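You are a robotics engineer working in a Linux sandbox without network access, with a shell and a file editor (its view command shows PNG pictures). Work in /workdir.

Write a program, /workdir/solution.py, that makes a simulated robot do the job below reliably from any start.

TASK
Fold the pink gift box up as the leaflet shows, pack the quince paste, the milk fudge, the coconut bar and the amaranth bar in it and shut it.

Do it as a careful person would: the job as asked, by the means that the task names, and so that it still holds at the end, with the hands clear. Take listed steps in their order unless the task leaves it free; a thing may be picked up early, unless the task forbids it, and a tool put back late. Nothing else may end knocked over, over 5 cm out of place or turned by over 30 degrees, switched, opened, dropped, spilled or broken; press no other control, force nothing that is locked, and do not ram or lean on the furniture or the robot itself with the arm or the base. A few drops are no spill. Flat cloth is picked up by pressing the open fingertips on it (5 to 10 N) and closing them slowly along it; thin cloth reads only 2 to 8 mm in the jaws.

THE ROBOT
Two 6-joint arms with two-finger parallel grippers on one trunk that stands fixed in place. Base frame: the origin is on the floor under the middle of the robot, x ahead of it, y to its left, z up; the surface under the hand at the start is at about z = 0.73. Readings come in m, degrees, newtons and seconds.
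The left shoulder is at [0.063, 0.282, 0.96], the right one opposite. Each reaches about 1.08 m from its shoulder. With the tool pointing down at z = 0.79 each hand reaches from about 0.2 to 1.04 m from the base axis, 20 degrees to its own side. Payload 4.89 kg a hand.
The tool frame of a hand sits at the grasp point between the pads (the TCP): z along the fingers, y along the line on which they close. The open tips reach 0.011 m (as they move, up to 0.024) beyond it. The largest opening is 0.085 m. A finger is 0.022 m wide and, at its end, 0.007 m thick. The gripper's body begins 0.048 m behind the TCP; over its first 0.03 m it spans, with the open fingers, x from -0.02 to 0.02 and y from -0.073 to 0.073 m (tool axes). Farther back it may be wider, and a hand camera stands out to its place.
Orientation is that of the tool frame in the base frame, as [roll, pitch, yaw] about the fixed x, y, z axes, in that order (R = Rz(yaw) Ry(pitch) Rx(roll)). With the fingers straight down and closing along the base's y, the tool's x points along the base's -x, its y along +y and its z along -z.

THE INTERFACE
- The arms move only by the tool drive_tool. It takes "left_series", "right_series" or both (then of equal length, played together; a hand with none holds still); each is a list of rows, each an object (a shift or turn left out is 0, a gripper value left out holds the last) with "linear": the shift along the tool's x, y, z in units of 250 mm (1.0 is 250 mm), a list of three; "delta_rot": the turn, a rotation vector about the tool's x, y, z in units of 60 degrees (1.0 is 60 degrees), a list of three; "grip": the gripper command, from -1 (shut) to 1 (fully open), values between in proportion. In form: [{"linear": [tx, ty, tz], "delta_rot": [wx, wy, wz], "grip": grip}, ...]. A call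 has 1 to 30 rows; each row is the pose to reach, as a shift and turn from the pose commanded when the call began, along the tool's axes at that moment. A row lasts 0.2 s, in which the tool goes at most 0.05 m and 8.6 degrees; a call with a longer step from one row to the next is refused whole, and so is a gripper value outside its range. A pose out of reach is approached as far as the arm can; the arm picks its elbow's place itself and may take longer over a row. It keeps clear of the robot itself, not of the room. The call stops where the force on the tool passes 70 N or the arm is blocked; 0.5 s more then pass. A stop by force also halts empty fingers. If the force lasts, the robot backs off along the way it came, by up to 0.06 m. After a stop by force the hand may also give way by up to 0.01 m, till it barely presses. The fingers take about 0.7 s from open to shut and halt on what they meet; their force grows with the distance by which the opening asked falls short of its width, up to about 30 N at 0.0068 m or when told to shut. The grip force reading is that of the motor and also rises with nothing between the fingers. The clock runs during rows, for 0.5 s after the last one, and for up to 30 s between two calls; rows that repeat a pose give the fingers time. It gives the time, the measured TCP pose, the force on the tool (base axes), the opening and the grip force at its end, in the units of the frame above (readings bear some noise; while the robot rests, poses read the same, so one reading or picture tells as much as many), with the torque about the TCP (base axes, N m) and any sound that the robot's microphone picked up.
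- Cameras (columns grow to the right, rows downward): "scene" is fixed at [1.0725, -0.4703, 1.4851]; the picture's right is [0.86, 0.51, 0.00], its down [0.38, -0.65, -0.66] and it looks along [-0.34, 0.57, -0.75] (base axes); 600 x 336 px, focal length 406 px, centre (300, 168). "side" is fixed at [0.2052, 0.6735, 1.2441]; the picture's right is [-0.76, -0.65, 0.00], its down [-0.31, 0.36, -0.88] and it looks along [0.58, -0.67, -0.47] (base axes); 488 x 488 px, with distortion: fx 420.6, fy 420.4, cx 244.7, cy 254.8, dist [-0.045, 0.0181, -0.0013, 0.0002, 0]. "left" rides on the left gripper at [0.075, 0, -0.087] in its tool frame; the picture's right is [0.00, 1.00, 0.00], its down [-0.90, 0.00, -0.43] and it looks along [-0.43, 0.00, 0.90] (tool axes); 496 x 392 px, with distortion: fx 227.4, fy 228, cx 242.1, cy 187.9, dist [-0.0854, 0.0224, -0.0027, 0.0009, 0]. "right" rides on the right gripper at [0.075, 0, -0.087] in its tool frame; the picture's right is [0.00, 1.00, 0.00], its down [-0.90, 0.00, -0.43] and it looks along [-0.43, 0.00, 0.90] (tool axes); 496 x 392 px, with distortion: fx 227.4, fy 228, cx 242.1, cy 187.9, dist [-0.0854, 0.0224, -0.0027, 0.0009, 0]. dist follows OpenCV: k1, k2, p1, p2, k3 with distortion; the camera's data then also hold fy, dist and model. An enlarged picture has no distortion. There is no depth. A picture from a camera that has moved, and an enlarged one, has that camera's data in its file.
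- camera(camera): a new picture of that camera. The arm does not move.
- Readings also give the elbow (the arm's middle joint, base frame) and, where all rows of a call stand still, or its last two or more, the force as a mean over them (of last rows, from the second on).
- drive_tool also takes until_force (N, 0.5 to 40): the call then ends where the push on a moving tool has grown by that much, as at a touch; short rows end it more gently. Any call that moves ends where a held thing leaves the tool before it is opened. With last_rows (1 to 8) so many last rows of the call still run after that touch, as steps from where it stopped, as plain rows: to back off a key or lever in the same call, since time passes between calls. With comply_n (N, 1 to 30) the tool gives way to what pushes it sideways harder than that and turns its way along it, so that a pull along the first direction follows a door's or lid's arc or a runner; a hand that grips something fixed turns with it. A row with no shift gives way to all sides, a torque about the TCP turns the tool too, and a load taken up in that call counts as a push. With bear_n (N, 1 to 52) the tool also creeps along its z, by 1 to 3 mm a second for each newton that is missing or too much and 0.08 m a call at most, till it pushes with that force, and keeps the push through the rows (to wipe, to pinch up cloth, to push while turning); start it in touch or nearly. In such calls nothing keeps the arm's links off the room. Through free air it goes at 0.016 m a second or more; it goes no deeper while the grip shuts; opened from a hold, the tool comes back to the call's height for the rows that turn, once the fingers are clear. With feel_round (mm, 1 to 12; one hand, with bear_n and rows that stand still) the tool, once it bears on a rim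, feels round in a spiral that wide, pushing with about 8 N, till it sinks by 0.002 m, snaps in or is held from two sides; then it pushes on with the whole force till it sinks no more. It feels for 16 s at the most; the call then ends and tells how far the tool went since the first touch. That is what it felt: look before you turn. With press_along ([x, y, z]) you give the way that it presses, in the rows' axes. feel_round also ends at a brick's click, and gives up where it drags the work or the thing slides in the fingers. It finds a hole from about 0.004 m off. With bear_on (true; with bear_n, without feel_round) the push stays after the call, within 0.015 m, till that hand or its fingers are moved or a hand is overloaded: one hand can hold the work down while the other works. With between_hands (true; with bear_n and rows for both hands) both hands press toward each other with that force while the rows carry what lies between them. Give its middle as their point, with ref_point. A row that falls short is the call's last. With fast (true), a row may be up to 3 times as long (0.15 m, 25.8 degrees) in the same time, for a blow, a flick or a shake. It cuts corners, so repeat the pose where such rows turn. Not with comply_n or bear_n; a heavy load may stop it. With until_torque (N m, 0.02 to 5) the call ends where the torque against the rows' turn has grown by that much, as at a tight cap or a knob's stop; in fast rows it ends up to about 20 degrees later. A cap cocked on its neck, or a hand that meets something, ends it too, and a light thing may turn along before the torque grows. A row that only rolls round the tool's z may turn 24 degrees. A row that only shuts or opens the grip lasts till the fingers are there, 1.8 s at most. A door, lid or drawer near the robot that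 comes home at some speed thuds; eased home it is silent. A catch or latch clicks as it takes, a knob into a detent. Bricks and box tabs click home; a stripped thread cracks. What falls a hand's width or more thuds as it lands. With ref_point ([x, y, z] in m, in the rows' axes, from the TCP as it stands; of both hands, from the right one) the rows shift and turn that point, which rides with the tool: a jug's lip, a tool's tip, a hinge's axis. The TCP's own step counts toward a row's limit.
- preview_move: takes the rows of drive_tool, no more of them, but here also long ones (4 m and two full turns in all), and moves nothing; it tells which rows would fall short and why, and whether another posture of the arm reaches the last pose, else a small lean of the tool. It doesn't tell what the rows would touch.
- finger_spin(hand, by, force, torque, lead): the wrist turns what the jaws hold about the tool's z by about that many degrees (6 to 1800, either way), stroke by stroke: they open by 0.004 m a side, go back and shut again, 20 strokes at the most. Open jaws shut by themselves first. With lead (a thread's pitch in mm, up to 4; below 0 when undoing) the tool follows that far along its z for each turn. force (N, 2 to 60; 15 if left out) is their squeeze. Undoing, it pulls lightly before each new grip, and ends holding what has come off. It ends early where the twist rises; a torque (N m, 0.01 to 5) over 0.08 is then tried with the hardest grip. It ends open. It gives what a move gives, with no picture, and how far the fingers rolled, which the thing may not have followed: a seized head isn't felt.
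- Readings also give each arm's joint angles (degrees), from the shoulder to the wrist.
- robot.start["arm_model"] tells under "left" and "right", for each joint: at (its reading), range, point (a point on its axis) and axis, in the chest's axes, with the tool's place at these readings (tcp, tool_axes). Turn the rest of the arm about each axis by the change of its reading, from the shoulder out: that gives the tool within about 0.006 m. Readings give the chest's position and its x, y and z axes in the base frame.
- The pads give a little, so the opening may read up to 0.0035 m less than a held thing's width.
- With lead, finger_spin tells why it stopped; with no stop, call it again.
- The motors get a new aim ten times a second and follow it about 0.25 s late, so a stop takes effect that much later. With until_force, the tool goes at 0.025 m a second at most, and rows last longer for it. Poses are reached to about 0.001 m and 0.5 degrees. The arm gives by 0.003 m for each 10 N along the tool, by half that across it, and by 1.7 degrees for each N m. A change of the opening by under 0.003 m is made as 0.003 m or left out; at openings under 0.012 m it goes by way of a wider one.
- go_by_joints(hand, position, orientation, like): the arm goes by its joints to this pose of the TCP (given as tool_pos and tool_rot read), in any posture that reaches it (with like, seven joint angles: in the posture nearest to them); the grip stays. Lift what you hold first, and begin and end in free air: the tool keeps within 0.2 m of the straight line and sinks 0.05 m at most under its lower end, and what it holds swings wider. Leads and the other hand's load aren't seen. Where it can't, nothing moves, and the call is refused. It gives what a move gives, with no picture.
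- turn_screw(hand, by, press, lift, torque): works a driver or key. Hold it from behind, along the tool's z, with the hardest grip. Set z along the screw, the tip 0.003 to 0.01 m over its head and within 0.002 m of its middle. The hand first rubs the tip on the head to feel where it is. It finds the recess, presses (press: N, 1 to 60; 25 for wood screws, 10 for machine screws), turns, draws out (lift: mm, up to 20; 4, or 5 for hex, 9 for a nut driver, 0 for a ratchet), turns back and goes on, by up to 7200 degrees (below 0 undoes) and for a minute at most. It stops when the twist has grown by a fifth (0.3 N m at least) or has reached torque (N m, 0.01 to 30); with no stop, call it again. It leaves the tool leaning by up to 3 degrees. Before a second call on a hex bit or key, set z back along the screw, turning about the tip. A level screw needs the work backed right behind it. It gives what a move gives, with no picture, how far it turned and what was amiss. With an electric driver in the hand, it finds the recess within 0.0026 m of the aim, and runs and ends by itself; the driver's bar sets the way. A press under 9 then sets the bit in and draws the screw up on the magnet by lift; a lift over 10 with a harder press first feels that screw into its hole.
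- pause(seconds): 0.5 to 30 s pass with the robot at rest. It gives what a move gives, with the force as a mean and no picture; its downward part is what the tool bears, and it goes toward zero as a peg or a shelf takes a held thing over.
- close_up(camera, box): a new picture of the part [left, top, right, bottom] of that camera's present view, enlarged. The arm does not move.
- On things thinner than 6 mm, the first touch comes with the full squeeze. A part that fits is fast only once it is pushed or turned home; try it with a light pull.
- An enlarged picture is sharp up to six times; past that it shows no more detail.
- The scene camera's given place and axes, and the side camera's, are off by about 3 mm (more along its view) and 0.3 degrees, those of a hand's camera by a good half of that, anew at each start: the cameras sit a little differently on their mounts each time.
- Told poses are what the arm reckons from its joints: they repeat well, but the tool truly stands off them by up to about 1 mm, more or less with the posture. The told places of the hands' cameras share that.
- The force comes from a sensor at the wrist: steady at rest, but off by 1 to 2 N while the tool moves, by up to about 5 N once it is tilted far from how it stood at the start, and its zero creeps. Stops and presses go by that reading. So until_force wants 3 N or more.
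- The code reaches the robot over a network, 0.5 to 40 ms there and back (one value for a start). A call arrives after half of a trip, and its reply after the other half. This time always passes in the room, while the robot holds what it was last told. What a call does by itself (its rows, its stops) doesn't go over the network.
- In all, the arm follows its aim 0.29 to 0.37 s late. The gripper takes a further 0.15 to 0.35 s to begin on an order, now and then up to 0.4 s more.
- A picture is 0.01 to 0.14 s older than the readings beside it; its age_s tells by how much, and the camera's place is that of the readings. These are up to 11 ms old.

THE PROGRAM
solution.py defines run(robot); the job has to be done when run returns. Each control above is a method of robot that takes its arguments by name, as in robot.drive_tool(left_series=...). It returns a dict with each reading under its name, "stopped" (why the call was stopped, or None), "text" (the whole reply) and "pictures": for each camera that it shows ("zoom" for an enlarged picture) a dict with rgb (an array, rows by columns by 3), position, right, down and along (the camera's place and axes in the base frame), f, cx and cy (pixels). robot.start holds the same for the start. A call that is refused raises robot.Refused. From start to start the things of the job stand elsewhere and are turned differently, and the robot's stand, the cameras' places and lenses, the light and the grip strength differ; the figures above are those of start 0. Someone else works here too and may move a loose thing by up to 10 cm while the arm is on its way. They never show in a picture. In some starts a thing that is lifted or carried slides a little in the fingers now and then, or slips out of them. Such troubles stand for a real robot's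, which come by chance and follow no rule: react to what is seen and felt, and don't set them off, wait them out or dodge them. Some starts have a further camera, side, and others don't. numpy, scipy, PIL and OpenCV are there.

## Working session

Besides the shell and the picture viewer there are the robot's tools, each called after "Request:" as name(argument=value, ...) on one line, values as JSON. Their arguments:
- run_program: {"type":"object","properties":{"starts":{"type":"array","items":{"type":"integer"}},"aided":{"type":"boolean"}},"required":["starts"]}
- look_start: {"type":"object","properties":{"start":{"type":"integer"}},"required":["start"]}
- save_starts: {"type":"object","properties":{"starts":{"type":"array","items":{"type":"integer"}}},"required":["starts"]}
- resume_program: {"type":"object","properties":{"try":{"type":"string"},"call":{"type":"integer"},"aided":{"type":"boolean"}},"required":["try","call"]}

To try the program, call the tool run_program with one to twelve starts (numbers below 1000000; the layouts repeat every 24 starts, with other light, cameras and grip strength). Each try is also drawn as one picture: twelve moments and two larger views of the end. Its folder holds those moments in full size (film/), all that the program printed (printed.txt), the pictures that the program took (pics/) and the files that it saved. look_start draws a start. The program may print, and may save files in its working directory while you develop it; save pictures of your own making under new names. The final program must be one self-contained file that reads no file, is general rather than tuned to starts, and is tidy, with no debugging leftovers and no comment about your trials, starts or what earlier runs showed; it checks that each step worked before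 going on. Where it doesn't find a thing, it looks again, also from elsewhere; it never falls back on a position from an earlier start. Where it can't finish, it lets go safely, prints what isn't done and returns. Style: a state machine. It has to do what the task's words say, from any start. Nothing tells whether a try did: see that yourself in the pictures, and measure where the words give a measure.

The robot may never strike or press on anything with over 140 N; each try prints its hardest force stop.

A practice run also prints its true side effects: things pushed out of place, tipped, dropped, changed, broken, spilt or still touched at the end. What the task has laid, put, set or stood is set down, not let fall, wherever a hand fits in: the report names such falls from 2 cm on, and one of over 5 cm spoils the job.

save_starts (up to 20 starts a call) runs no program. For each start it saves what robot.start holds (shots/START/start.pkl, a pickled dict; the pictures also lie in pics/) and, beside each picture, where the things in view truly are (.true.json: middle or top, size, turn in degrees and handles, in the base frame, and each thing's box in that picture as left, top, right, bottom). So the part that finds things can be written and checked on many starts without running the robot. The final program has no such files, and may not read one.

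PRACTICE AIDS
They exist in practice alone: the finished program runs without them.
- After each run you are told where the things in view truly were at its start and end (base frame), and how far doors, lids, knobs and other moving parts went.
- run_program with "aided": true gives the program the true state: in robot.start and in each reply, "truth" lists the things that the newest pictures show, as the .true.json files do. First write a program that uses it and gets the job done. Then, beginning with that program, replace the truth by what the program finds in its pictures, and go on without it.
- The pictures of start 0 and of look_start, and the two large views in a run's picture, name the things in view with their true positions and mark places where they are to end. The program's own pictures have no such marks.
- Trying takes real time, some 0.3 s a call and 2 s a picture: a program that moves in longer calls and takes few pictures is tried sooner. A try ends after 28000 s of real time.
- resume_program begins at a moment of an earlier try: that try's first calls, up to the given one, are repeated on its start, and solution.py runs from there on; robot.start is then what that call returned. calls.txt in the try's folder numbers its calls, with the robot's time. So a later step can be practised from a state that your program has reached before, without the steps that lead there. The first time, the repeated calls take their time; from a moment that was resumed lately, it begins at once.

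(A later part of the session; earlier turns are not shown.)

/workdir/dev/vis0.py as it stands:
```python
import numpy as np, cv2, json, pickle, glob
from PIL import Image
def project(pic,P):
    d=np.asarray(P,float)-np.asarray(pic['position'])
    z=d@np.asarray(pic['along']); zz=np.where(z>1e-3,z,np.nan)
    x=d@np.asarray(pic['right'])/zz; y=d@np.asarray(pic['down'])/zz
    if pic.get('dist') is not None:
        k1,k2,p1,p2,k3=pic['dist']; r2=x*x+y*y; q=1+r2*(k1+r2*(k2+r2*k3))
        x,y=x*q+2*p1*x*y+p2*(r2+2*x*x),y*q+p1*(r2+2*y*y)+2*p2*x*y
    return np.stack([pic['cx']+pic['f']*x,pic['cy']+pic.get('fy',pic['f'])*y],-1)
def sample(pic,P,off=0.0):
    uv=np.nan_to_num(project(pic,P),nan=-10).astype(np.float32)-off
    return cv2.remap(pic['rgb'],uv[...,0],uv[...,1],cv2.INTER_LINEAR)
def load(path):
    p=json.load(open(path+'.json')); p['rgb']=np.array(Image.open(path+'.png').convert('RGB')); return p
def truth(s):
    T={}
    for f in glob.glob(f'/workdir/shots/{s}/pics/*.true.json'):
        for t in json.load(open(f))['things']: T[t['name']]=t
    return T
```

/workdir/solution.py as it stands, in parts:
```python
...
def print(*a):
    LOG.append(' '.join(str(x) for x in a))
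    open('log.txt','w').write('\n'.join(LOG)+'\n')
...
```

```bash
cd /workdir; for f in dev/b.sh dev/dbg.py dev/chk.py dev/seq.py dev/last.sh dev/mont.py dev/s1.py; do echo "=== $f"; cat $f; done
```

```text
=== dev/b.sh
#!/bin/bash
cd /workdir; cat src/a_core.py dev/dbg.py "$@" > solution.py; python3 -m py_compile solution.py && echo built; date
=== dev/dbg.py


# ---------------------------------------------------------------- development only
np.set_printoptions(suppress=True,linewidth=200)
LOG=[]
def print(*a):
    LOG.append(' '.join(str(x) for x in a))
    open('log.txt','w').write('\n'.join(LOG)+'\n')
def dproject(pic,P):
    d=np.asarray(P,float)-np.asarray(pic['position'])
    z=d@np.asarray(pic['along'])
    x=d@np.asarray(pic['right'])/z; y=d@np.asarray(pic['down'])/z
    return np.stack([pic['cx']+pic['f']*x,pic['cy']+pic.get('fy',pic['f'])*y],-1)
def tangles(tr,full=False):
    o=[]
    for t in tr:
        if t['name']=='pink gift box': o.append(f"box {t['centre'][0]*1000:.0f},{t['centre'][1]*1000:.0f},{t['centre'][2]*1000-730:.0f},{t['yaw']:.0f}"+(f" t{t['tilt']}" if t['tilt'] else ''))
        elif 'now' in t and t['name'].startswith('pink') and (full or abs(t['now'])>0.25): o.append(''.join(w[0] for w in t['name'][14:].split())+'=%g'%t['now'])
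    return ' '.join(o)
class Dbg:
    def __init__(s,arms,box): s.a=arms; s.box=box; s.cams={}; s.T={}
    def show(s,tag='',hands=HANDS,box=None):
        a=s.a; b=box or s.box; r=a.reading
        o=f"[{r['time']:.1f}] {tag}"
        for h in hands:
            p,R=a.pose(h)
            o+=f" | {h[0]} t={np.round(b.from_base(p+R[:,2]*tip_reach(a.width(h))/1000),1)} e={np.round((p-a.aim[h][0])@b.axes*1000,1)} F={np.round(a.force(h)@b.axes,1)}"+(f" w={a.width(h):.1f}/{r[h+'_grip_force']}" if a.width(h)>1 else '')
        extra=[l for l in r['text'].split('\n') if not l.startswith(('left_','right_','chest','time','stopped')) and 'joints allow' not in l]
        for t in r.get('truth',[]): s.T[t['name']]=t
        print(o,tangles(r.get('truth',[])),r['stopped'] or '',*extra)
    def pic(s,cam):
        r=s.a.robot.camera(camera=cam)
        for t in r.get('truth',[]): s.T[t['name']]=t
        print('    pic',cam,tangles(r.get('truth',[]))); return r['pictures'][cam]
    def peek(s,P,half=0.1,cam='side',box=None):
        if cam not in s.cams or cam in HANDS: s.cams[cam]=s.a.robot.camera(camera=cam)['pictures'][cam]
        pic=s.cams[cam]; p=(box or s.box).to_base(P)
        u,v=dproject(pic,p); h=half*pic['f']/((p-pic['position'])@pic['along']); H,W=pic['rgb'].shape[:2]
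        r=s.a.robot.close_up(camera=cam,box=[int(max(0,u-h*W/H)),int(max(0,v-h)),int(min(W,u+h*W/H)),int(min(H,v+h))])
        for t in r.get('truth',[]): s.T[t['name']]=t
        print('    peek',tangles(r.get('truth',[])))
    def now(s,n): return s.T.get('pink gift box '+n,{}).get('now')
    def state(s,*a,**k): pass
    def draw(s): pass
    def locate(s,b,cam='side'):
        """box frame from the truth"""
        A=[];B=[]; s.T={}
        for P in ((-60,0,10),(60,0,10)): s.peek(P,0.1,cam,b)
        piv={'front wall':(0,-53.4),'back wall':(0,53.4),'left outer wall':(-85.85,0),'right outer wall':(85.85,0)}
        for n,t in s.T.items():
            if n=='pink gift box': A.append((0,0));B.append(t['centre'][:2]); yaw=t['yaw']
            elif n[14:] in piv and n.startswith('pink'): A.append(piv[n[14:]]);B.append(t['pivot'][:2])
        A=np.array(A)/1000;B=np.array(B); p=A-A.mean(0);q=B-B.mean(0)
        th=math.degrees(math.atan2((p[:,0]*q[:,1]-p[:,1]*q[:,0]).sum(),(p*q).sum())) if len(A)>2 else yaw
        c=B.mean(0)-turn(UP,th)[:2,:2]@A.mean(0); print('    located',np.round(c*1000,1),round(th,1),len(A))
        return BoxFrame((*c,0.73),th,b.side)
=== dev/chk.py
"""dry run of the fold motions against the offline geometry: chk.py [limit] [x_e y_e dy]"""
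import sys,glob,traceback; sys.path.insert(0,'/workdir/dev')
import geo, numpy as np
from scipy.spatial.transform import Rotation as Rot
for f in sorted(glob.glob('/workdir/src/[a-e]_*.py')): exec(compile(open(f).read(),f,'exec'))
LIM=float(sys.argv[1]) if len(sys.argv)>1 else 6
XE,YE,DY=map(float,sys.argv[2:5]) if len(sys.argv)>4 else (570,-339,335)
CARDCHK=len(sys.argv)<=4
def world(Q):
    """distance of base points (mm) from the furniture"""
    b=lambda lo,hi:geo.sdist(Q,np.array(lo,float),np.array(hi,float))
    return {'table':b((XE,YE,600),(XE+700,YE+1000,730)),'blue':b((XE-75,YE-900,650),(XE+700,YE,731)),'mill':b((XE+160,YE+720,700),(XE+300,YE+900,850)),
     'disc':b((XE+255,YE+615,700),(XE+345,YE+705,755)),'leaf':((XE+410-Q[:,0])*0.87+(Q[:,2]-730)*0.5)}
LOW=[]
class Fake:
    def __init__(s):
        s.p={'left':np.array([.6,.3,1.05]),'right':np.array([.6,-.3,1.05])}; s.R={h:attitude(0,0,180) for h in s.p}; s.w={h:0. for h in s.p}; s.t=0
        s.ang={}; s.active=(); s.box=None; s.q={h:None for h in s.p}; s.start=s.read(); s.n=0; s.links={}
    def read(s):
        r={'time':s.t,'stopped':None,'text':'','pictures':{}}
        for h in s.p: r.update({h+'_tool_pos':s.p[h].copy(),h+'_tool_rot':Rot.from_matrix(s.R[h]).as_euler('xyz',degrees=True),h+'_ft_force':[0,0,0],h+'_ft_torque':[0,0,0],h+'_gripper_width':s.w[h]/1000,h+'_grip_force':0})
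        return r
    def tool(s,h):
        B=turn(UP,s.box.yaw); R=B.T@s.R[h]
        return (B.T@(s.p[h]-s.box.origin)*1000+R[:,2]*geo.reach(s.w[h]),R,s.w[h])
    def drive_tool(s,**kw):
        s.n+=1; ser={h:kw[h+'_series'] for h in s.p if h+'_series' in kw}; p0=dict(s.p);R0=dict(s.R); worst={}
        F=geo.frames(s.ang); C={n:(geo.samples(n)@F[n][0].T+F[n][1])[::2] for n in geo.PAN if n not in s.active and np.abs(F[n][0]-np.eye(3)).max()>1e-6}
        def note(k,v,i):
            if v<worst.get(k,(1e9,))[0]: worst[k]=(v,i)
        N=len(next(iter(ser.values())))
        for i in range(N):
            pa=dict(s.p);Ra=dict(s.R); pb={};Rb={}
            for h,rows in ser.items():
                row=rows[i]; pb[h]=p0[h]+R0[h]@np.array(row['linear'])*0.25; Rb[h]=R0[h]@Rot.from_rotvec(np.array(row['delta_rot'])*60,degrees=True).as_matrix()
                if 'grip' in row: s.w[h]=(row['grip']+1)*42.5
            k=max(1,int(max(np.linalg.norm(pb[h]-pa[h]) for h in ser)/0.012)) if CARDCHK else 1
            for j in range(1,k+1):
                for h in ser: s.p[h]=pa[h]+(pb[h]-pa[h])*j/k; s.R[h]=Ra[h]@Rot.from_rotvec(Rot.from_matrix(Ra[h].T@Rb[h]).as_rotvec()*j/k).as_matrix()
                for h in ser:
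                    tip,R,w=s.tool(h); G=geo.gboxes(w)
                    if CARDCHK:
                      for n,P in C.items():
                        Q=(P-tip)@R
                        if np.abs(Q[:,:2]).max(1).min()>120: continue
                        for g,lo,hi in G: note((h[0],n),geo.sdist(Q,lo,hi).min()-0.8,(i,g))
                    for g,P in geo.gpts(w):
                        Q=s.box.facing(1).to_base(P@R.T+tip)*1000
                        if j==k: LOW.append(np.c_[Q[Q[:,2]<730+60]-(XE+21,YE+DY,730),np.full((Q[:,2]<730+60).sum(),s.n)])
                        for n,d in world(Q).items():
                            if not(n=='table' and g in('pad','sup') and d.min()>0): note((h[0],n),d.min()-(0 if n=='table' else 10),(i,g))
            if CARDCHK: b=geo.between(s.tool('left'),s.tool('right')); note(('both',''),b[0]-6,(i,b[1],b[2]))
            for h in ser:
                q=geo.ARM[h].ik(s.p[h],s.R[h],s.q[h])
                if q is None: note((h[0],'IK'),-1,(i,)); continue
                s.q[h]=q; P=geo.ARM[h].fk(q)[2]*1000; ax=s.p[h]*1000+s.R[h][:,2]*((P[4]-s.p[h]*1000)@s.R[h][:,2])
                note((h[0],'limit'),min((q-geo.ARM[h].rng[:,0]).min(),(geo.ARM[h].rng[:,1]-q).min()),(i,int(np.minimum(q-geo.ARM[h].rng[:,0],geo.ARM[h].rng[:,1]-q).argmin())))
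                note((h[0],'sing'),abs(np.sin(np.radians(q[4])))*57-10,(i,))
                s.links[h]=L=np.vstack([np.linspace(a,b,6) for a,b in((P[2],P[3]),(P[3],P[4]),(P[4],ax))])
                for n,d in world(L).items(): note((h[0],'arm-'+n),d.min()-58-10,(i,int(d.argmin())))
                if C: note((h[0],'arm-card'),np.linalg.norm(s.box.facing(1).from_base(L/1000)[:,None]-np.vstack(list(C.values()))[::9],axis=2).min()-58,(i,))
            if len(s.links)==2: note(('arms',''),np.linalg.norm(s.links['left'][:,None]-s.links['right'],axis=2).min()-116-10,(i,))
        s.t+=0.2*N+0.5
        bad=[f"{k[0]}:{k[1]} {v[0]:.0f}{v[1]}" for k,v in worst.items() if v[0]<LIM]
        if bad:
            fr=[f for f in traceback.extract_stack() if '/src/' in f.filename and f.name not in('move','fly','grip','bear','run')]
            print(f"{s.n} {'/'.join(f'{f.name}:{f.lineno}' for f in fr)} N={N}",'; '.join(bad).replace("'",''))
        return s.read()
    def pause(s,seconds): s.t+=seconds; return s.read()
fake=Fake(); a=Arms(fake); fake.box=b=BoxFrame(((XE+21)/1000,(YE+DY)/1000,.73),-90); L=b.facing(-1)
def st(bb,*active,**ang):
    m=lambda n:n.replace('*','R' if bb.side>0 else 'L').replace('_','R' if bb.side>0 else 'L')
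    fake.active=[m(n) for n in active]; fake.ang.update({m(k):v for k,v in ang.items()})
def look(bb): a.fly({bb.worker:[bb.tips((190,10,180),(33,0,-90))]})
exec(open('/workdir/dev/seq.py').read())
print('calls',fake.n,'time',round(fake.t)); np.save('/tmp/low.npy',np.vstack(LOW))
=== dev/seq.py
lift_lid(a,b); set_back_wall(a,b); st(b,back=85); look(b)
release_base(a,b); press_base(a,b,-40,12,(25,180,-90)); set_front_wall(a,b); st(b,front=85); look(b)
st(b,'front'); pinch_front_wall(a,L); st(b,front=90); release_base(a,b); a.fly({'left':[L.tips((90,0,110),(25,0,-90))]})
for bb in (L,b):
    st(bb,'fear*'); set_front_ear(a,bb); st(bb,'bear*',fear_=90); set_back_ear(a,bb); st(bb,bear_=90); look(bb)
    if bb is L: st(b,'front'); pinch_front_wall(a,b); release_front_wall(a,L)
st(b,'back','lid','flap','wing*'); nudge_upright(a,b,18); st(b,back=86,lid=2); look(b)
for bb in (b,L):
    st(bb,'fear*','bear*'); wrap_side_wall(a,bb); press_side_wall(a,bb); st(bb,outer_=90,top_=90,inner_=90); look(bb)
    if bb is b: st(b,'front'); pinch_front_wall(a,L); release_front_wall(a,b)
st(b,*geo.PAN); fake.box=b=BoxFrame(b.origin+(0.079,0,0),-90); L=b.facing(-1); slide_box(a,L); st(b,'front',back=90,lid=0); release_front_wall(a,L)
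look(b)
for bb in (L,b):
    st(bb,'flap'); pinch_flap(a,bb); st(bb,'flap','wing*'); set_wing(a,bb); st(bb,'flap',wing_=84); look(bb)
    if bb is L: release_flap(a,bb)
back_box(a,L); set_flap(a,b); st(b,flap=58)
st(b,'lid','flap','wingR','wingL'); tuck_flap(a,L); leave_back(a,L); press_lid(a,L); look(L)
=== dev/last.sh
#!/bin/bash
# usage: last.sh [cols] [scale] [skip first n pictures]
d=$(ls -d /workdir/runs/* | sort | tail -1)
echo $d; date
cut -c1-${W:-260} $d/log.txt; tail -n 20 $d/printed.txt
f=$(ls $d/pics/*.png | grep -v /000_ | grep -E "${G:-zoom|left|right}" | tail -n ${N:-12})
[ -n "$f" ] && python3 /workdir/dev/mont.py ${1:-4} ${2:-1} $f
exit 0
=== dev/mont.py
import sys,glob
from PIL import Image, ImageDraw
def mont(files,out,cols=3,scale=1.0):
    ims=[Image.open(f).convert('RGB') for f in files]
    w=max(i.width for i in ims); h=max(i.height for i in ims)
    rows=(len(ims)+cols-1)//cols
    W=Image.new('RGB',(w*cols,h*rows))
    for k,(im,f) in enumerate(zip(ims,files)):
        ImageDraw.Draw(im).text((3,3),f.split('/')[-1],fill=(255,255,0))
        W.paste(im,((k%cols)*w,(k//cols)*h))
    if scale!=1: W=W.resize((int(W.width*scale),int(W.height*scale)),Image.LANCZOS)
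    W.save(out)
if __name__=='__main__':
    mont(sys.argv[3:],'/workdir/tmp/a.png',int(sys.argv[1]),float(sys.argv[2]))
=== dev/s1.py
def run(robot):
    a=Arms(robot)
    a.fly({h:[(np.array([0.66,y,1.2]),attitude(0,0,180),85)] for h,y in (('left',0.2),('right',-0.2))})
    for h in HANDS: robot.camera(camera=h)
    for h in HANDS: robot.close_up(camera=h,box=[110,50,390,271])
```

```bash
cd /workdir; cat dev/vt.py; echo ======; cat /tmp/t.py; echo =====; sed -n 1,140p dev/f3.py | grep -n "def pack" ; grep -n "def " dev/f3.py dev/f1.py dev/f2.py; ls runs | tail -20; ls runs/039_start24 runs/039_start24/pics
```

```text
import sys,time; sys.path.insert(0,'/workdir/dev')
from vis0 import sample,load,truth,pickle,json,glob,Image
import os
for f in sorted(glob.glob('/workdir/src/[a-d]_*.py')): exec(compile(open(f).read(),f,'exec'))
np.set_printoptions(precision=2,suppress=True,linewidth=200)
def overlay(pic,view,box,ang,marks=None,k=2):
    im=cv2.resize(pic['rgb'],None,fx=k,fy=k,interpolation=cv2.INTER_CUBIC)
    for o in folded(box,ang,OUTLINES).values(): cv2.polylines(im,[np.int32(((view.project(o)+.5)*k-.5)*16)],True,(0,255,255),1,cv2.LINE_AA,4)
    if marks:
        for p in marks[2][marks[1]]: cv2.circle(im,tuple(np.int32(((p+.5)*k-.5)*16)),24,(255,255,0),-1,cv2.LINE_AA,4)
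    return im
======
exec(open('/workdir/dev/vt.py').read()); DARK=3.5; SWEET_HEIGHT=17
import warnings; warnings.simplefilter('ignore')
ims=[]
for s in range(24,30):
    T=truth(s%24); b=T['pink gift box']
    pics=[load(f'runs/039_start{s}/pics/{f}') for f in ('004_zoom','005_zoom')]
    V=[View(h,p) for h,p in zip(HANDS,pics)]
    box=BoxFrame((*b['centre'][:2],.73),b['yaw']); G=Grid((0.4,-0.62),(1.12,0.62),0.002)
    t=time.time(); tb=Table(V,G,box); t1=time.time(); S=search_sweets(V,G,0.73,range(0,180,15),6,tb.open_ground()); 
    o=''
    for w in S:
        n=min((n for n in ('quince paste','milk fudge','coconut bar','amaranth bar')),key=lambda n:np.linalg.norm(w.origin[:2]-T[n]['centre'][:2])); e=(w.origin[:2]-T[n]['centre'][:2])*1000
        o+=f" {w.score:.2f}"+(f" {n[:3]}{e.round()}{wrapped(w.yaw-T[n]['yaw'],180):.0f}{w.tint}" if np.abs(e).max()<20 else f"x{w.origin[:2]}")
    print(s,o,np.array(tb.edge)*1000,round(t1-t,1),round(time.time()-t1,1))
    ph=np.maximum(*[sample(p,np.dstack([G.x,G.y,0*G.x+.73]),.5) for p in pics]); ph[~tb.bare]//=2; ph[...,2][~tb.bare]+=100; ims.append(ph)
Image.fromarray(np.vstack([np.hstack(ims[:3]),np.hstack(ims[3:])])).save('tmp/a.png')
=====
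1:def pack(a,b,d,side,y,place,yaw):
dev/f3.py:1:def pack(a,b,d,side,y,place,yaw):
dev/f3.py:7:    def over(x,yy,z,roll):
dev/f3.py:15:def hold_lid(a,b,d,x=-22):
dev/f3.py:19:def free_lid(a,b,d,x=-22):
dev/f3.py:22:def wing(a,b,d,top=146):
dev/f3.py:25:    def at(t,r=30):
dev/f3.py:32:def back(a,b,d,x=0):
dev/f3.py:36:def flap(a,b,d,x=-22,top=106):
dev/f3.py:38:    def at(t,w=None,out=0):
dev/f3.py:43:def shut(a,b,d):
dev/f3.py:46:    def ridge(l): return np.array([0,53.4-104.5*sin(l),53.2+104.5*cos(l)])
dev/f3.py:47:    def by_front(l,f,tilt,gap=0,s=29):
dev/f3.py:51:    def by_back(l,tilt,u=73):
dev/f1.py:5:def on_back(b, wall, lid, along, x, lean, gap=0):
dev/f1.py:10:def back_wall(a,b,d):
dev/f1.py:18:    def at(w,gap=0): return on_back(b,w,0,-8,np.interp(w,(90,150),(56,50)),(np.interp(w,(105,145),(52,42)),55,np.interp(w,(100,145),(-90,-45))),gap)
dev/f1.py:22:def hold(a,b,x,y,lean,via=()):
dev/f1.py:25:def lift(a,h,mm=12):
dev/f1.py:27:def front_wall(a,b,d):
dev/f1.py:29:    def at(t,r=42,x=35):
dev/f1.py:37:def ear_at(b,end,t,lean,r=34,low=7):
dev/f1.py:40:def front_ear(a,b,d):
dev/f1.py:42:    def at(t,low=7): return ear_at(b,-1,t,(18,t-90,-90),low=low,r=32)
dev/f1.py:46:def back_ear(a,b,d):
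dev/f1.py:49:    def at(t,low=7): return ear_at(b,1,t,[np.interp(t,K[:,0],K[:,i]) for i in (1,2,3)],low=low,r=32)
dev/f2.py:1:def side_wall(a,b,d,cam='scene'):
dev/f2.py:4:    def finger(x,y,z,lean,w):
dev/f2.py:8:    def lift_at(t):
dev/f2.py:14:    def over(p,s=40):
dev/f2.py:23:def seat(a,b,d,cam='side'):
dev/f2.py:31:def upright(a,b,d,lid=18):
dev/f2.py:38:def pinch(a,b,d,x=-32):
dev/f2.py:42:def unpinch(a,b,d,x=-32):
dev/f2.py:45:def slide(a,b,d,n,x=-32):
025_start7
026_start7
027_start7
028_start7
029_start7
030_start7
031_start7
032_start7
033_start7
034_start7
035_start7
036_start7
037_start7
038_start7
039_start24
039_start25
039_start26
039_start27
039_start28
039_start29
runs/039_start24:
calls.txt
film
film.png
pics
printed.txt
solution.py

runs/039_start24/pics:
000_left.json
000_left.png
000_right.json
000_right.png
000_scene.json
000_scene.png
000_side.json
000_side.png
002_left.json
002_left.png
003_right.json
003_right.png
004_zoom.json
004_zoom.png
005_zoom.json
005_zoom.png
```

```bash
cd /workdir; cat dev/f3.py; cat dev/vis0.py; cat runs/038_start7/solution.py | tail -40; cat runs/038_start7/log.txt | cut -c1-250 | tail -40; python3 - <<'E'
import json
print(json.dumps(json.load(open('shots/7/pics/000_scene.true.json')))[:3000])
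E
```

```text
def pack(a,b,d,side,y,place,yaw):
    b=b.facing(side); W=b.worker; d.box=b
    tilt=20 if y>0 else 6
    s=BoxFrame((*place,0.73),b.yaw+wrapped(yaw-b.yaw,180),side); L=(tilt,-90,-90)
    a.fly({W:[b.tips((210,-20,140),(10,0,-90),82),s.tips((0,-20,130),L,82),s.tips((0,0,40),L,82)]}); a.fly({W:[s.tips((0,0,8),L,82)]},stride=16)
    a.move({W:[s.tips((0,0,8),L,58)[:2]+(55,)]}); d.show('gripped',[W],s)
    def over(x,yy,z,roll):
        p,R,_=b.tips((x,yy,z),L,58); Q=turn(b.axes[:,1],-roll*side); c=b.to_base((x,yy,z))
        return c+Q@(p-c),Q@R,None
    a.fly({W:[a.raised(W,110),over(210,-20,120,0),over(120,-35,110,0),over(35,y-25,100,6),over(35,y,50,11)]}); d.show('carried',[W],b)
    a.fly({W:[over(35,y,8+1.6+5.5+0.7,11)]},stride=14); d.show('down',[W],b)
    a.grip(W,63); d.peek((0,0,20),0.1)
    a.fly({W:[over(28,y-5,60,11),over(40,y-25,120,0),over(170,-50,140,0)]})
TOP=(0,0,180)
def hold_lid(a,b,d,x=-22):
    H=b.holder; L=(30,180,180); d.state('flap')
    a.fly({H:[b.tips((-150,30,240),L,40),b.tips((x-28,55,225),L,40),b.tips((x,55,172),L,40)]})
    a.move({H:[b.tips((x,54.5,172),L,2)[:2]+(0,)]*3}); d.show('lid held',[H],b)
def free_lid(a,b,d,x=-22):
    H=b.holder; L=(30,180,180); d.state('flap')
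    a.grip(H,30); a.fly({H:[b.tips((x-28,55,225),L,30),b.tips((-170,10,220),(25,180,-130),30)]})
def wing(a,b,d,top=146):
    W=b.worker; d.state('wing*','flap')
    K=np.array([(-30,50,40,-90),(0,50,30,-90),(60,50,-10,-90),(110,50,-40,-90),(150,50,-60,-90)])
    def at(t,r=30):
        lean=[np.interp(t,K[:,0],K[:,i]) for i in (1,2,3)]; n=np.array([-sin(t),-cos(t),0])
        return b.touching(np.array([77.8+r*cos(t),54-r*sin(t),116])-0.8*n,lean,n)
    a.fly({W:[b.tips((190,20,150),(45,20,-90)),b.tips((170,95,125),(50,40,-90)),at(-30)]})
    a.move({W:[at(t) for t in np.linspace(-30,top,12)]},stride=30); a.wait(5); d.peek((40,40,120),0.13); d.show('wing',box=b)
    a.fly({W:[at(t) for t in (125,100,80,65)]+[b.tips((170,0,130),(45,-10,-90))]},stride=30); d.show('rest',[W],b); d.state('flap',wing_=86)
BACK=(35,120,100)
def back(a,b,d,x=0):
    H=b.holder; d.state()
    a.fly({H:[b.tips((-170,60,130),(35,160,130),0),b.tips((-110,120,90),BACK,0),b.tips((x-20,90,55),BACK,0)]})
    a.fly({H:[b.corner((x,54.6,36),BACK,(0,-1,0))]},stride=15); d.show('backed',[H],b)
def flap(a,b,d,x=-22,top=106):
    H=b.holder; p,R,_=b.tips((x,54.5,172),(30,180,180),2); c=b.to_base((0,54.5,157.7)); d.state('flap')
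    def at(t,w=None,out=0):
        Q=turn(b.axes[:,0]*b.side,t); return c+Q@(p+UP*out/1000-c),Q@R,w
    a.move({H:[at(t) for t in np.linspace(0,top,9)]}); d.show('flap',box=b); a.wait(4); d.peek((0,30,120),0.15); d.show('flap',box=b)
    a.move({H:[at(t) for t in np.linspace(top,66,4)]}); a.grip(H,30); d.state(flap=66)
    a.fly({H:[at(66,30,50)]}); d.peek((0,30,120),0.15)
def shut(a,b,d):
    W,H=b.worker,b.holder; d.state('lid','flap','wingR','wingL','back')
    w=38
    def ridge(l): return np.array([0,53.4-104.5*sin(l),53.2+104.5*cos(l)])
    def by_front(l,f,tilt,gap=0,s=29):
        along=np.array([0,-sin(l+f),cos(l+f)]); out=np.array([0,cos(l+f),sin(l+f)]); across=np.array([0,cos(tilt),sin(tilt)])
        lift=max(0,6.5*across@out)
        return b.tips(ridge(l)+s*along+out*(0.8+gap+lift)+across*w/2,(tilt,-90,0),w)
    def by_back(l,tilt,u=73):
        out=np.array([0,cos(l),sin(l)]); across=np.array([0,cos(tilt),sin(tilt)])
        return b.tips(np.array([0,53.4-u*sin(l),53.2+u*cos(l)])+out*(0.8+max(0,-6.5*across@out))-across*w/2,(tilt,-90,0),w)
    a.fly({W:[by_front(0,62,25,45),by_front(0,62,15,6)]}); d.peek((0,30,120),0.15)
    for k in ((3,68,15),(15,74,18),(30,82,22),(45,92,26),(55,104,28),(61,112,28),(65,110,28),(69,106,28)):
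        a.move({W:[by_front(*k)]},stride=10); d.show(str(k),box=b)
        if k[0] in (30,55,61,69): d.peek((0,0,70),0.13)
    a.fly({H:[b.tips((-20,90,55),BACK,0),b.tips((-170,110,160),(30,150,150),0)]})
    a.move({W:[by_back(*k) for k in ((71,20),(75,8),(81,-4),(87,-10),(91.5,-12))]},stride=8); a.wait(4); d.peek((0,0,50),0.13); d.show('shut',[W],b)
    a.fly({W:[a.raised(W,100)]}); a.wait(5); d.peek((0,0,50),0.13)
import numpy as np, cv2, json, pickle, glob
from PIL import Image
def project(pic,P):
    d=np.asarray(P,float)-np.asarray(pic['position'])
    z=d@np.asarray(pic['along']); zz=np.where(z>1e-3,z,np.nan)
    x=d@np.asarray(pic['right'])/zz; y=d@np.asarray(pic['down'])/zz
    if pic.get('dist') is not None:
        k1,k2,p1,p2,k3=pic['dist']; r2=x*x+y*y; q=1+r2*(k1+r2*(k2+r2*k3))
        x,y=x*q+2*p1*x*y+p2*(r2+2*x*x),y*q+p1*(r2+2*y*y)+2*p2*x*y
    return np.stack([pic['cx']+pic['f']*x,pic['cy']+pic.get('fy',pic['f'])*y],-1)
def sample(pic,P,off=0.0):
    uv=np.nan_to_num(project(pic,P),nan=-10).astype(np.float32)-off
    return cv2.remap(pic['rgb'],uv[...,0],uv[...,1],cv2.INTER_LINEAR)
def load(path):
    p=json.load(open(path+'.json')); p['rgb']=np.array(Image.open(path+'.png').convert('RGB')); return p
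def truth(s):
    T={}
    for f in glob.glob(f'/workdir/shots/{s}/pics/*.true.json'):
        for t in json.load(open(f))['things']: T[t['name']]=t
    return T
    a.fly({W:[at(t) for t in (125,100,80,65)]+[b.tips((170,0,130),(45,-10,-90))]},stride=30); d.show('rest',[W],b); d.state('flap',wing_=86)
BACK=(35,120,100)
def back(a,b,d,x=0):
    H=b.holder; d.state()
    a.fly({H:[b.tips((-170,60,130),(35,160,130),0),b.tips((-110,120,90),BACK,0),b.tips((x-20,90,55),BACK,0)]})
    a.fly({H:[b.corner((x,54.6,36),BACK,(0,-1,0))]},stride=15); d.show('backed',[H],b)
def flap(a,b,d,x=-22,top=106):
    H=b.holder; p,R,_=b.tips((x,54.5,172),(30,180,180),2); c=b.to_base((0,54.5,157.7)); d.state('flap')
    def at(t,w=None,out=0):
        Q=turn(b.axes[:,0]*b.side,t); return c+Q@(p+UP*out/1000-c),Q@R,w
    a.move({H:[at(t) for t in np.linspace(0,top,9)]}); d.show('flap',box=b); a.wait(4); d.peek((0,30,120),0.15); d.show('flap',box=b)
    a.move({H:[at(t) for t in np.linspace(top,66,4)]}); a.grip(H,30); d.state(flap=66)
    a.fly({H:[at(66,30,50)]}); d.peek((0,30,120),0.15)
def shut(a,b,d):
    W,H=b.worker,b.holder; d.state('lid','flap','wingR','wingL','back')
    w=38
    def ridge(l): return np.array([0,53.4-104.5*sin(l),53.2+104.5*cos(l)])
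    def by_front(l,f,tilt,gap=0,s=29):
        along=np.array([0,-sin(l+f),cos(l+f)]); out=np.array([0,cos(l+f),sin(l+f)]); across=np.array([0,cos(tilt),sin(tilt)])
        lift=max(0,6.5*across@out)
        return b.tips(ridge(l)+s*along+out*(0.8+gap+lift)+across*w/2,(tilt,-90,0),w)
    def by_back(l,tilt,u=73):
        out=np.array([0,cos(l),sin(l)]); across=np.array([0,cos(tilt),sin(tilt)])
        return b.tips(np.array([0,53.4-u*sin(l),53.2+u*cos(l)])+out*(0.8+max(0,-6.5*across@out))-across*w/2,(tilt,-90,0),w)
    a.fly({W:[by_front(0,62,25,45),by_front(0,62,15,6)]}); d.peek((0,30,120),0.15)
    for k in ((3,68,15),(15,74,18),(30,82,22),(45,92,26),(55,104,28),(61,112,28),(65,110,28),(69,106,28)):
        a.move({W:[by_front(*k)]},stride=10); d.show(str(k),box=b)
        if k[0] in (30,55,61,69): d.peek((0,0,70),0.13)
    a.fly({H:[b.tips((-20,90,55),BACK,0),b.tips((-170,110,160),(30,150,150),0)]})
    a.move({W:[by_back(*k) for k in ((71,20),(75,8),(81,-4),(87,-10),(91.5,-12))]},stride=8); a.wait(4); d.peek((0,0,50),0.13); d.show('shut',[W],b)
    a.fly({W:[a.raised(W,100)]}); a.wait(5); d.peek((0,0,50),0.13)
def run(robot):
    a=Arms(robot); b=BoxFrame((0.659,-0.029,0.73),-90.03,1); d=Dbg(a,b)
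    if type(robot).__name__=='Fake':
        for h,(p,R,w) in (('right',b.facing(-1).tips((-22,54.5,172),(30,180,180),2)),('left',b.facing(-1).tips((170,0,130),(45,-10,-90)))): robot.p[h]=p; robot.R[h]=R; robot.w[h]=w
        a.reading=robot.read(); a.settle(*HANDS)
    d.state(front=90,back=90,lid=0,fearR=90,bearR=90,fearL=90,bearL=90,outerR=90,topR=90,innerR=90,outerL=90,topL=90,innerL=90,wingL=84,wingR=84)
    back(a,b,d,10)
    flap(a,b.facing(-1),d)
    shut(a,b,d)
[318.2] backed | l t=[14.7 66.  31.6] e=[0. 0. 0.] F=[-1.2 -0.9  0.5] box 660,-29,1,-90 bw=89.8 tf=0.3 rbe=89.5 rlw=82.2 lbe=89.5 rwt=91.6 riw=88.8 row=89.5 llw=83.9 
[322.1] flap | l t=[-15.2  65.7  31.7] e=[-0.5 -0.3  0.1] F=[ 1.2 -0.8  0.8] | r t=[-20.8  40.1 157.3] e=[0. 0. 0.] F=[-3.9 -1.9 -1.1] w=1.9/16.8 box 660,-26,1,-90 bw=89.7 tf=93.8 l=-0.3 rlw=82.1 rbe=89.5 rwt=91.6 riw=88.8 lbe=89.5 row=89.5 llw=83.8 
    peek box 660,-26,1,-90 bw=89.7 tf=93.7 l=-0.4 rlw=82.1 rbe=89.5 rwt=91.5 riw=88.7 lbe=89.5 row=89.5 llw=83.8
[326.6] flap | l t=[-15.1  65.8  31.6] e=[-0.4 -0.2  0. ] F=[ 1.2 -0.8  0.5] | r t=[-20.6  40.2 157.6] e=[0.1 0.1 0.3] F=[-3.7 -1.9 -1. ] w=1.9/17.0 box 660,-26,1,-90 bw=89.7 tf=93.7 l=-0.4 rlw=82.1 rbe=89.5 rwt=91.5 riw=88.7 lbe=89.5 row=89.5 llw=83
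    peek box 660,-24,1,-90 bw=89.8 l=2.3 tf=54.1 rbe=89.5 rlw=82.1 rwt=91.5 riw=88.7 row=89.5 lbe=89.5 llw=83.8
    peek box 660,-24,1,-90 bw=89.8 tf=58.7 l=-2.7 rbe=89.5 rlw=82.1 rwt=91.5 riw=88.7 row=89.5 lbe=89.5 llw=83.8
[334.3] (3, 68, 15) | l t=[15.2 65.6 31.5] e=[ 0.5 -0.4 -0.1] F=[-1.1 -1.6  0.5] | r t=[ -0.8  39.6 176.6] e=[-0.8 -0.7  0.5] F=[0.4 0.6 0.7] w=38.1/0.1 box 660,-24,1,-90 tf=65 bw=89.8 l=4.4 rbe=89.5 rlw=82.1 rwt=91.5 riw=88.7 row=89.5 lbe=89.5 llw=8
[335.6] (15, 74, 18) | l t=[15.2 65.6 31.5] e=[ 0.5 -0.4 -0.1] F=[-1.2 -1.3  0.4] | r t=[ -0.2  14.5 163. ] e=[-0.2 -0.9 -0.4] F=[-0.8  1.   0.3] w=38.1/0.1 box 660,-24,1,-90 tf=71.8 bw=91.1 l=15.1 rbe=89.5 rlw=82.1 rwt=91.5 riw=88.7 row=89.5 lbe=89.
[337.1] (30, 82, 22) | l t=[15.2 65.6 31.6] e=[ 0.5 -0.4  0. ] F=[-1.  -1.6  0.5] | r t=[ -0.   -8.8 141.3] e=[-0.1 -0.4  0.6] F=[0.7 0.3 1.5] w=38.1/0.1 box 660,-24,1,-90 tf=81.2 bw=91.5 l=28.9 rbe=89.5 rlw=82.1 rwt=91.5 riw=88.7 row=89.5 lbe=89.5 l
    peek box 660,-24,1,-90 tf=81.3 bw=91.5 l=28.9 rbe=89.5 rlw=82.1 rwt=91.5 riw=88.7 row=89.5 lbe=89.5 llw=83.8
[338.6] (45, 92, 26) | l t=[15.2 65.6 31.5] e=[ 0.5 -0.4 -0.1] F=[-0.9 -1.5  0.4] | r t=[ -0.7 -24.8 115.2] e=[-0.7 -0.9  0.4] F=[1.1 0.3 1.2] w=38.1/0.2 box 660,-24,1,-90 tf=88.9 bw=91.5 l=43.9 rbe=89.5 rlw=87.2 rwt=91.5 riw=88.7 llw=87.2 row=89.5 f
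[339.9] (55, 104, 28) | l t=[15.2 65.8 31.7] e=[ 0.5 -0.2  0.1] F=[-0.9 -0.7  0.3] | r t=[ -0.5 -27.5  96. ] e=[-0.5 -0.7  0.8] F=[-0.4 -0.7  1.9] w=38.4/0.7 box 661,-24,1,-90 tf=98.1 bw=91.5 l=53.7 rbe=89.5 fw=90.1 rlw=87.5 llw=87.5 rwt=91.5 riw=88.
    peek box 661,-24,1,-90 tf=98.1 bw=91.5 l=53.7 rbe=89.5 fw=90.1 rlw=87.5 llw=87.5 rwt=91.5 riw=88.7 row=89.5
[341.1] (61, 112, 28) | l t=[15.1 65.8 31.7] e=[ 0.4 -0.2  0.1] F=[-1.3 -0.7  0.4] | r t=[ -0.7 -26.5  84.7] e=[-0.7 -0.7  0.7] F=[ 0.2 -0.7  1.4] w=38.4/0.5 box 662,-24,1,-90 tf=105.7 bw=91.5 l=59.3 fw=90.1 rbe=89.5 rlw=87.5 llw=87.6 rwt=91.5 riw=88
    peek box 662,-24,1,-90 tf=105.7 bw=91.5 l=59.3 fw=90.1 rbe=89.5 rlw=87.5 llw=87.6 rwt=91.5 riw=88.7 row=89.5
[342.0] (65, 110, 28) | l t=[15.1 65.8 31.7] e=[ 0.4 -0.2  0.1] F=[-0.9 -0.4  0.7] | r t=[ -0.7 -28.3  78.1] e=[-0.7 -0.3  0.7] F=[-0.7 -0.9  1. ] w=38.1/0.3 box 662,-24,1,-90 tf=104.6 bw=91.5 l=63.3 fw=90.1 rbe=89.5 rlw=87.6 llw=87.6 rwt=91.5 riw=88
[342.9] (69, 106, 28) | l t=[15.1 65.8 31.7] e=[ 0.4 -0.2  0.1] F=[-1.2 -0.3  0.4] | r t=[ -0.5 -31.4  70.8] e=[-0.6 -0.6  0. ] F=[0.3 0.1 2.4] w=38.4/0.4 box 662,-24,1,-90 tf=103 bw=91.5 l=67.5 fw=89.3 rbe=89.5 rlw=87.6 rwt=91.5 llw=87.6 riw=88.7 lw
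    peek box 662,-24,1,-90 tf=103 bw=91.5 l=67.5 fw=89.3 rbe=89.5 rlw=87.6 rwt=91.5 llw=87.6 riw=88.7 lwt=90.3
    peek box 661,-24,1,-90 l=90.8 tf=88.7 fw=89.1 rwt=91.5 rlw=87.7 lwt=90.3 riw=88.7 llw=87.8 row=89.5 bw=91.3
[353.2] shut | r t=[ -0.4 -38.9  56.2] e=[-0.4 -0.6 -1.3] F=[ 1.4 -0.3  1.3] w=38.1/0.1 box 661,-24,1,-90 l=90.8 tf=88.7 fw=89.1 rwt=91.5 rlw=87.7 lwt=90.3 riw=88.7 llw=87.8 row=89.5 bw=91.3  stops so far: 2
    peek box 661,-24,1,-90 l=90.8 rwt=91.5 fw=89.1 tf=88.7 lwt=90.3 rlw=87.7 llw=87.8 riw=88.7 row=89.5 bw=91.3
{"time_s": 0.0, "things": [{"name": "pink gift box", "centre": [0.775, -0.052, 0.731], "size": [0.171, 0.107, 0.002], "yaw": -98.0, "tilt": 0, "foot_top_z": [0.73, 0.732], "box": [236, 201, 314, 274]}, {"name": "quince paste", "centre": [0.608, 0.176, 0.739], "size": [0.058, 0.034, 0.017], "yaw": 96.0, "tilt": 0, "foot_top_z": [0.73, 0.747]}, {"name": "pink gift box inside", "top": [0.779, -0.052, 0.732], "size": [0.132, 0.081], "yaw": -98.0}, {"name": "milk fudge", "centre": [0.85, -0.25, 0.739], "size": [0.058, 0.034, 0.017], "yaw": -138.0, "tilt": 0, "foot_top_z": [0.73, 0.747], "box": [348, 271, 375, 306]}, {"name": "coconut bar", "centre": [0.983, -0.207, 0.739], "size": [0.058, 0.034, 0.017], "yaw": 64.0, "tilt": 0, "foot_top_z": [0.73, 0.747], "box": [393, 231, 418, 259]}, {"name": "amaranth bar", "centre": [0.685, 0.267, 0.739], "size": [0.058, 0.034, 0.017], "yaw": 85.0, "tilt": 0, "foot_top_z": [0.73, 0.747], "box": [172, 150, 190, 168]}, {"name": "brass wing nut", "centre": [0.79, 0.397, 0.83], "size": [0.042, 0.018, 0.023], "yaw": -90.0, "tilt": 0, "foot_top_z": [0.819, 0.842], "box": [194, 86, 202, 98]}, {"name": "pink gift box right front ear", "centre": [0.683, -0.146, 0.731], "handles": [[0.684, -0.164, 0.731]], "moves": "turns",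 "axis": [-0.99, 0.15, 0.0], "pivot": [0.684, -0.123, 0.731], "now": -0.0, "shut_open": [90.0, 0.0], "box": [233, 274, 266, 301]}, {"name": "pink gift box right inner wall", "centre": [0.751, -0.218, 0.731], "handles": [[0.748, -0.236, 0.731]], "moves": "turns", "axis": [-0.99, 0.15, 0.0], "pivot": [0.754, -0.193, 0.731], "now": 0.0, "shut_open": [90.0, 0.0], "box": [271, 281, 335, 322]}, {"name": "pink gift box right wall top", "centre": [0.755, -0.191, 0.731], "moves": "turns", "axis": [-0.99, 0.15, 0.0], "pivot": [0.755, -0.188, 0.731], "now": 0.0, "shut_open": [90.0, 0.0], "box": [270, 279, 325, 298]}, {"name": "pink gift box right outer wall", "centre": [0.759, -0.163, 0.731], "moves": "turns", "axis": [-0.99, 0.15, 0.0], "pivot": [0.763, -0.137, 0.731], "now": -0.0, "shut_open": [90.0, 0.0], "box": [260, 258, 326, 297]}, {"name": "mill bridge", "centre": [0.79, 0.461, 0.819], "size": [0.15, 0.024, 0.046], "yaw": -90.0, "tilt": 0, "foot_top_z": [0.796, 0.842], "box": [177, 75, 204, 106]}, {"name": "pink gift box left front ear", "centre": [0.714, 0.065, 0.731], "handles": [[0.721, 0.083, 0.731]], "moves": "turns", "axis": [0.99, -0.15, 0.0], "pivot": [0.708, 0.042, 0.731], "now": -0.0, "shut_open": [90.0, 0.0], "box": [211, 200, 235, 220]}, {"name": "pink gift box front wall", "centre": [0.697, -0.04, 0.731], "moves": "turns", "axis": [0.15, 0.99, 0.0], "pivot": [0.722, -0.044, 0.731], "now": 0.0, "shut_open": [90.0, 0.0], "box": [212, 214, 260, 282]}, {"name": "pink gift box left inner wall", "centre": [0.8, 0.114, 0.731], "handles": [[0.803, 0.132, 0.731]], "moves": "turns", "axis": [0.99, -0.15, 0.0], "pivot": [0.796, 0.089, 0.731], "now": 0.0, "shut_open": [90.0, 0.0], "box": [227, 172, 275, 196]}
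```

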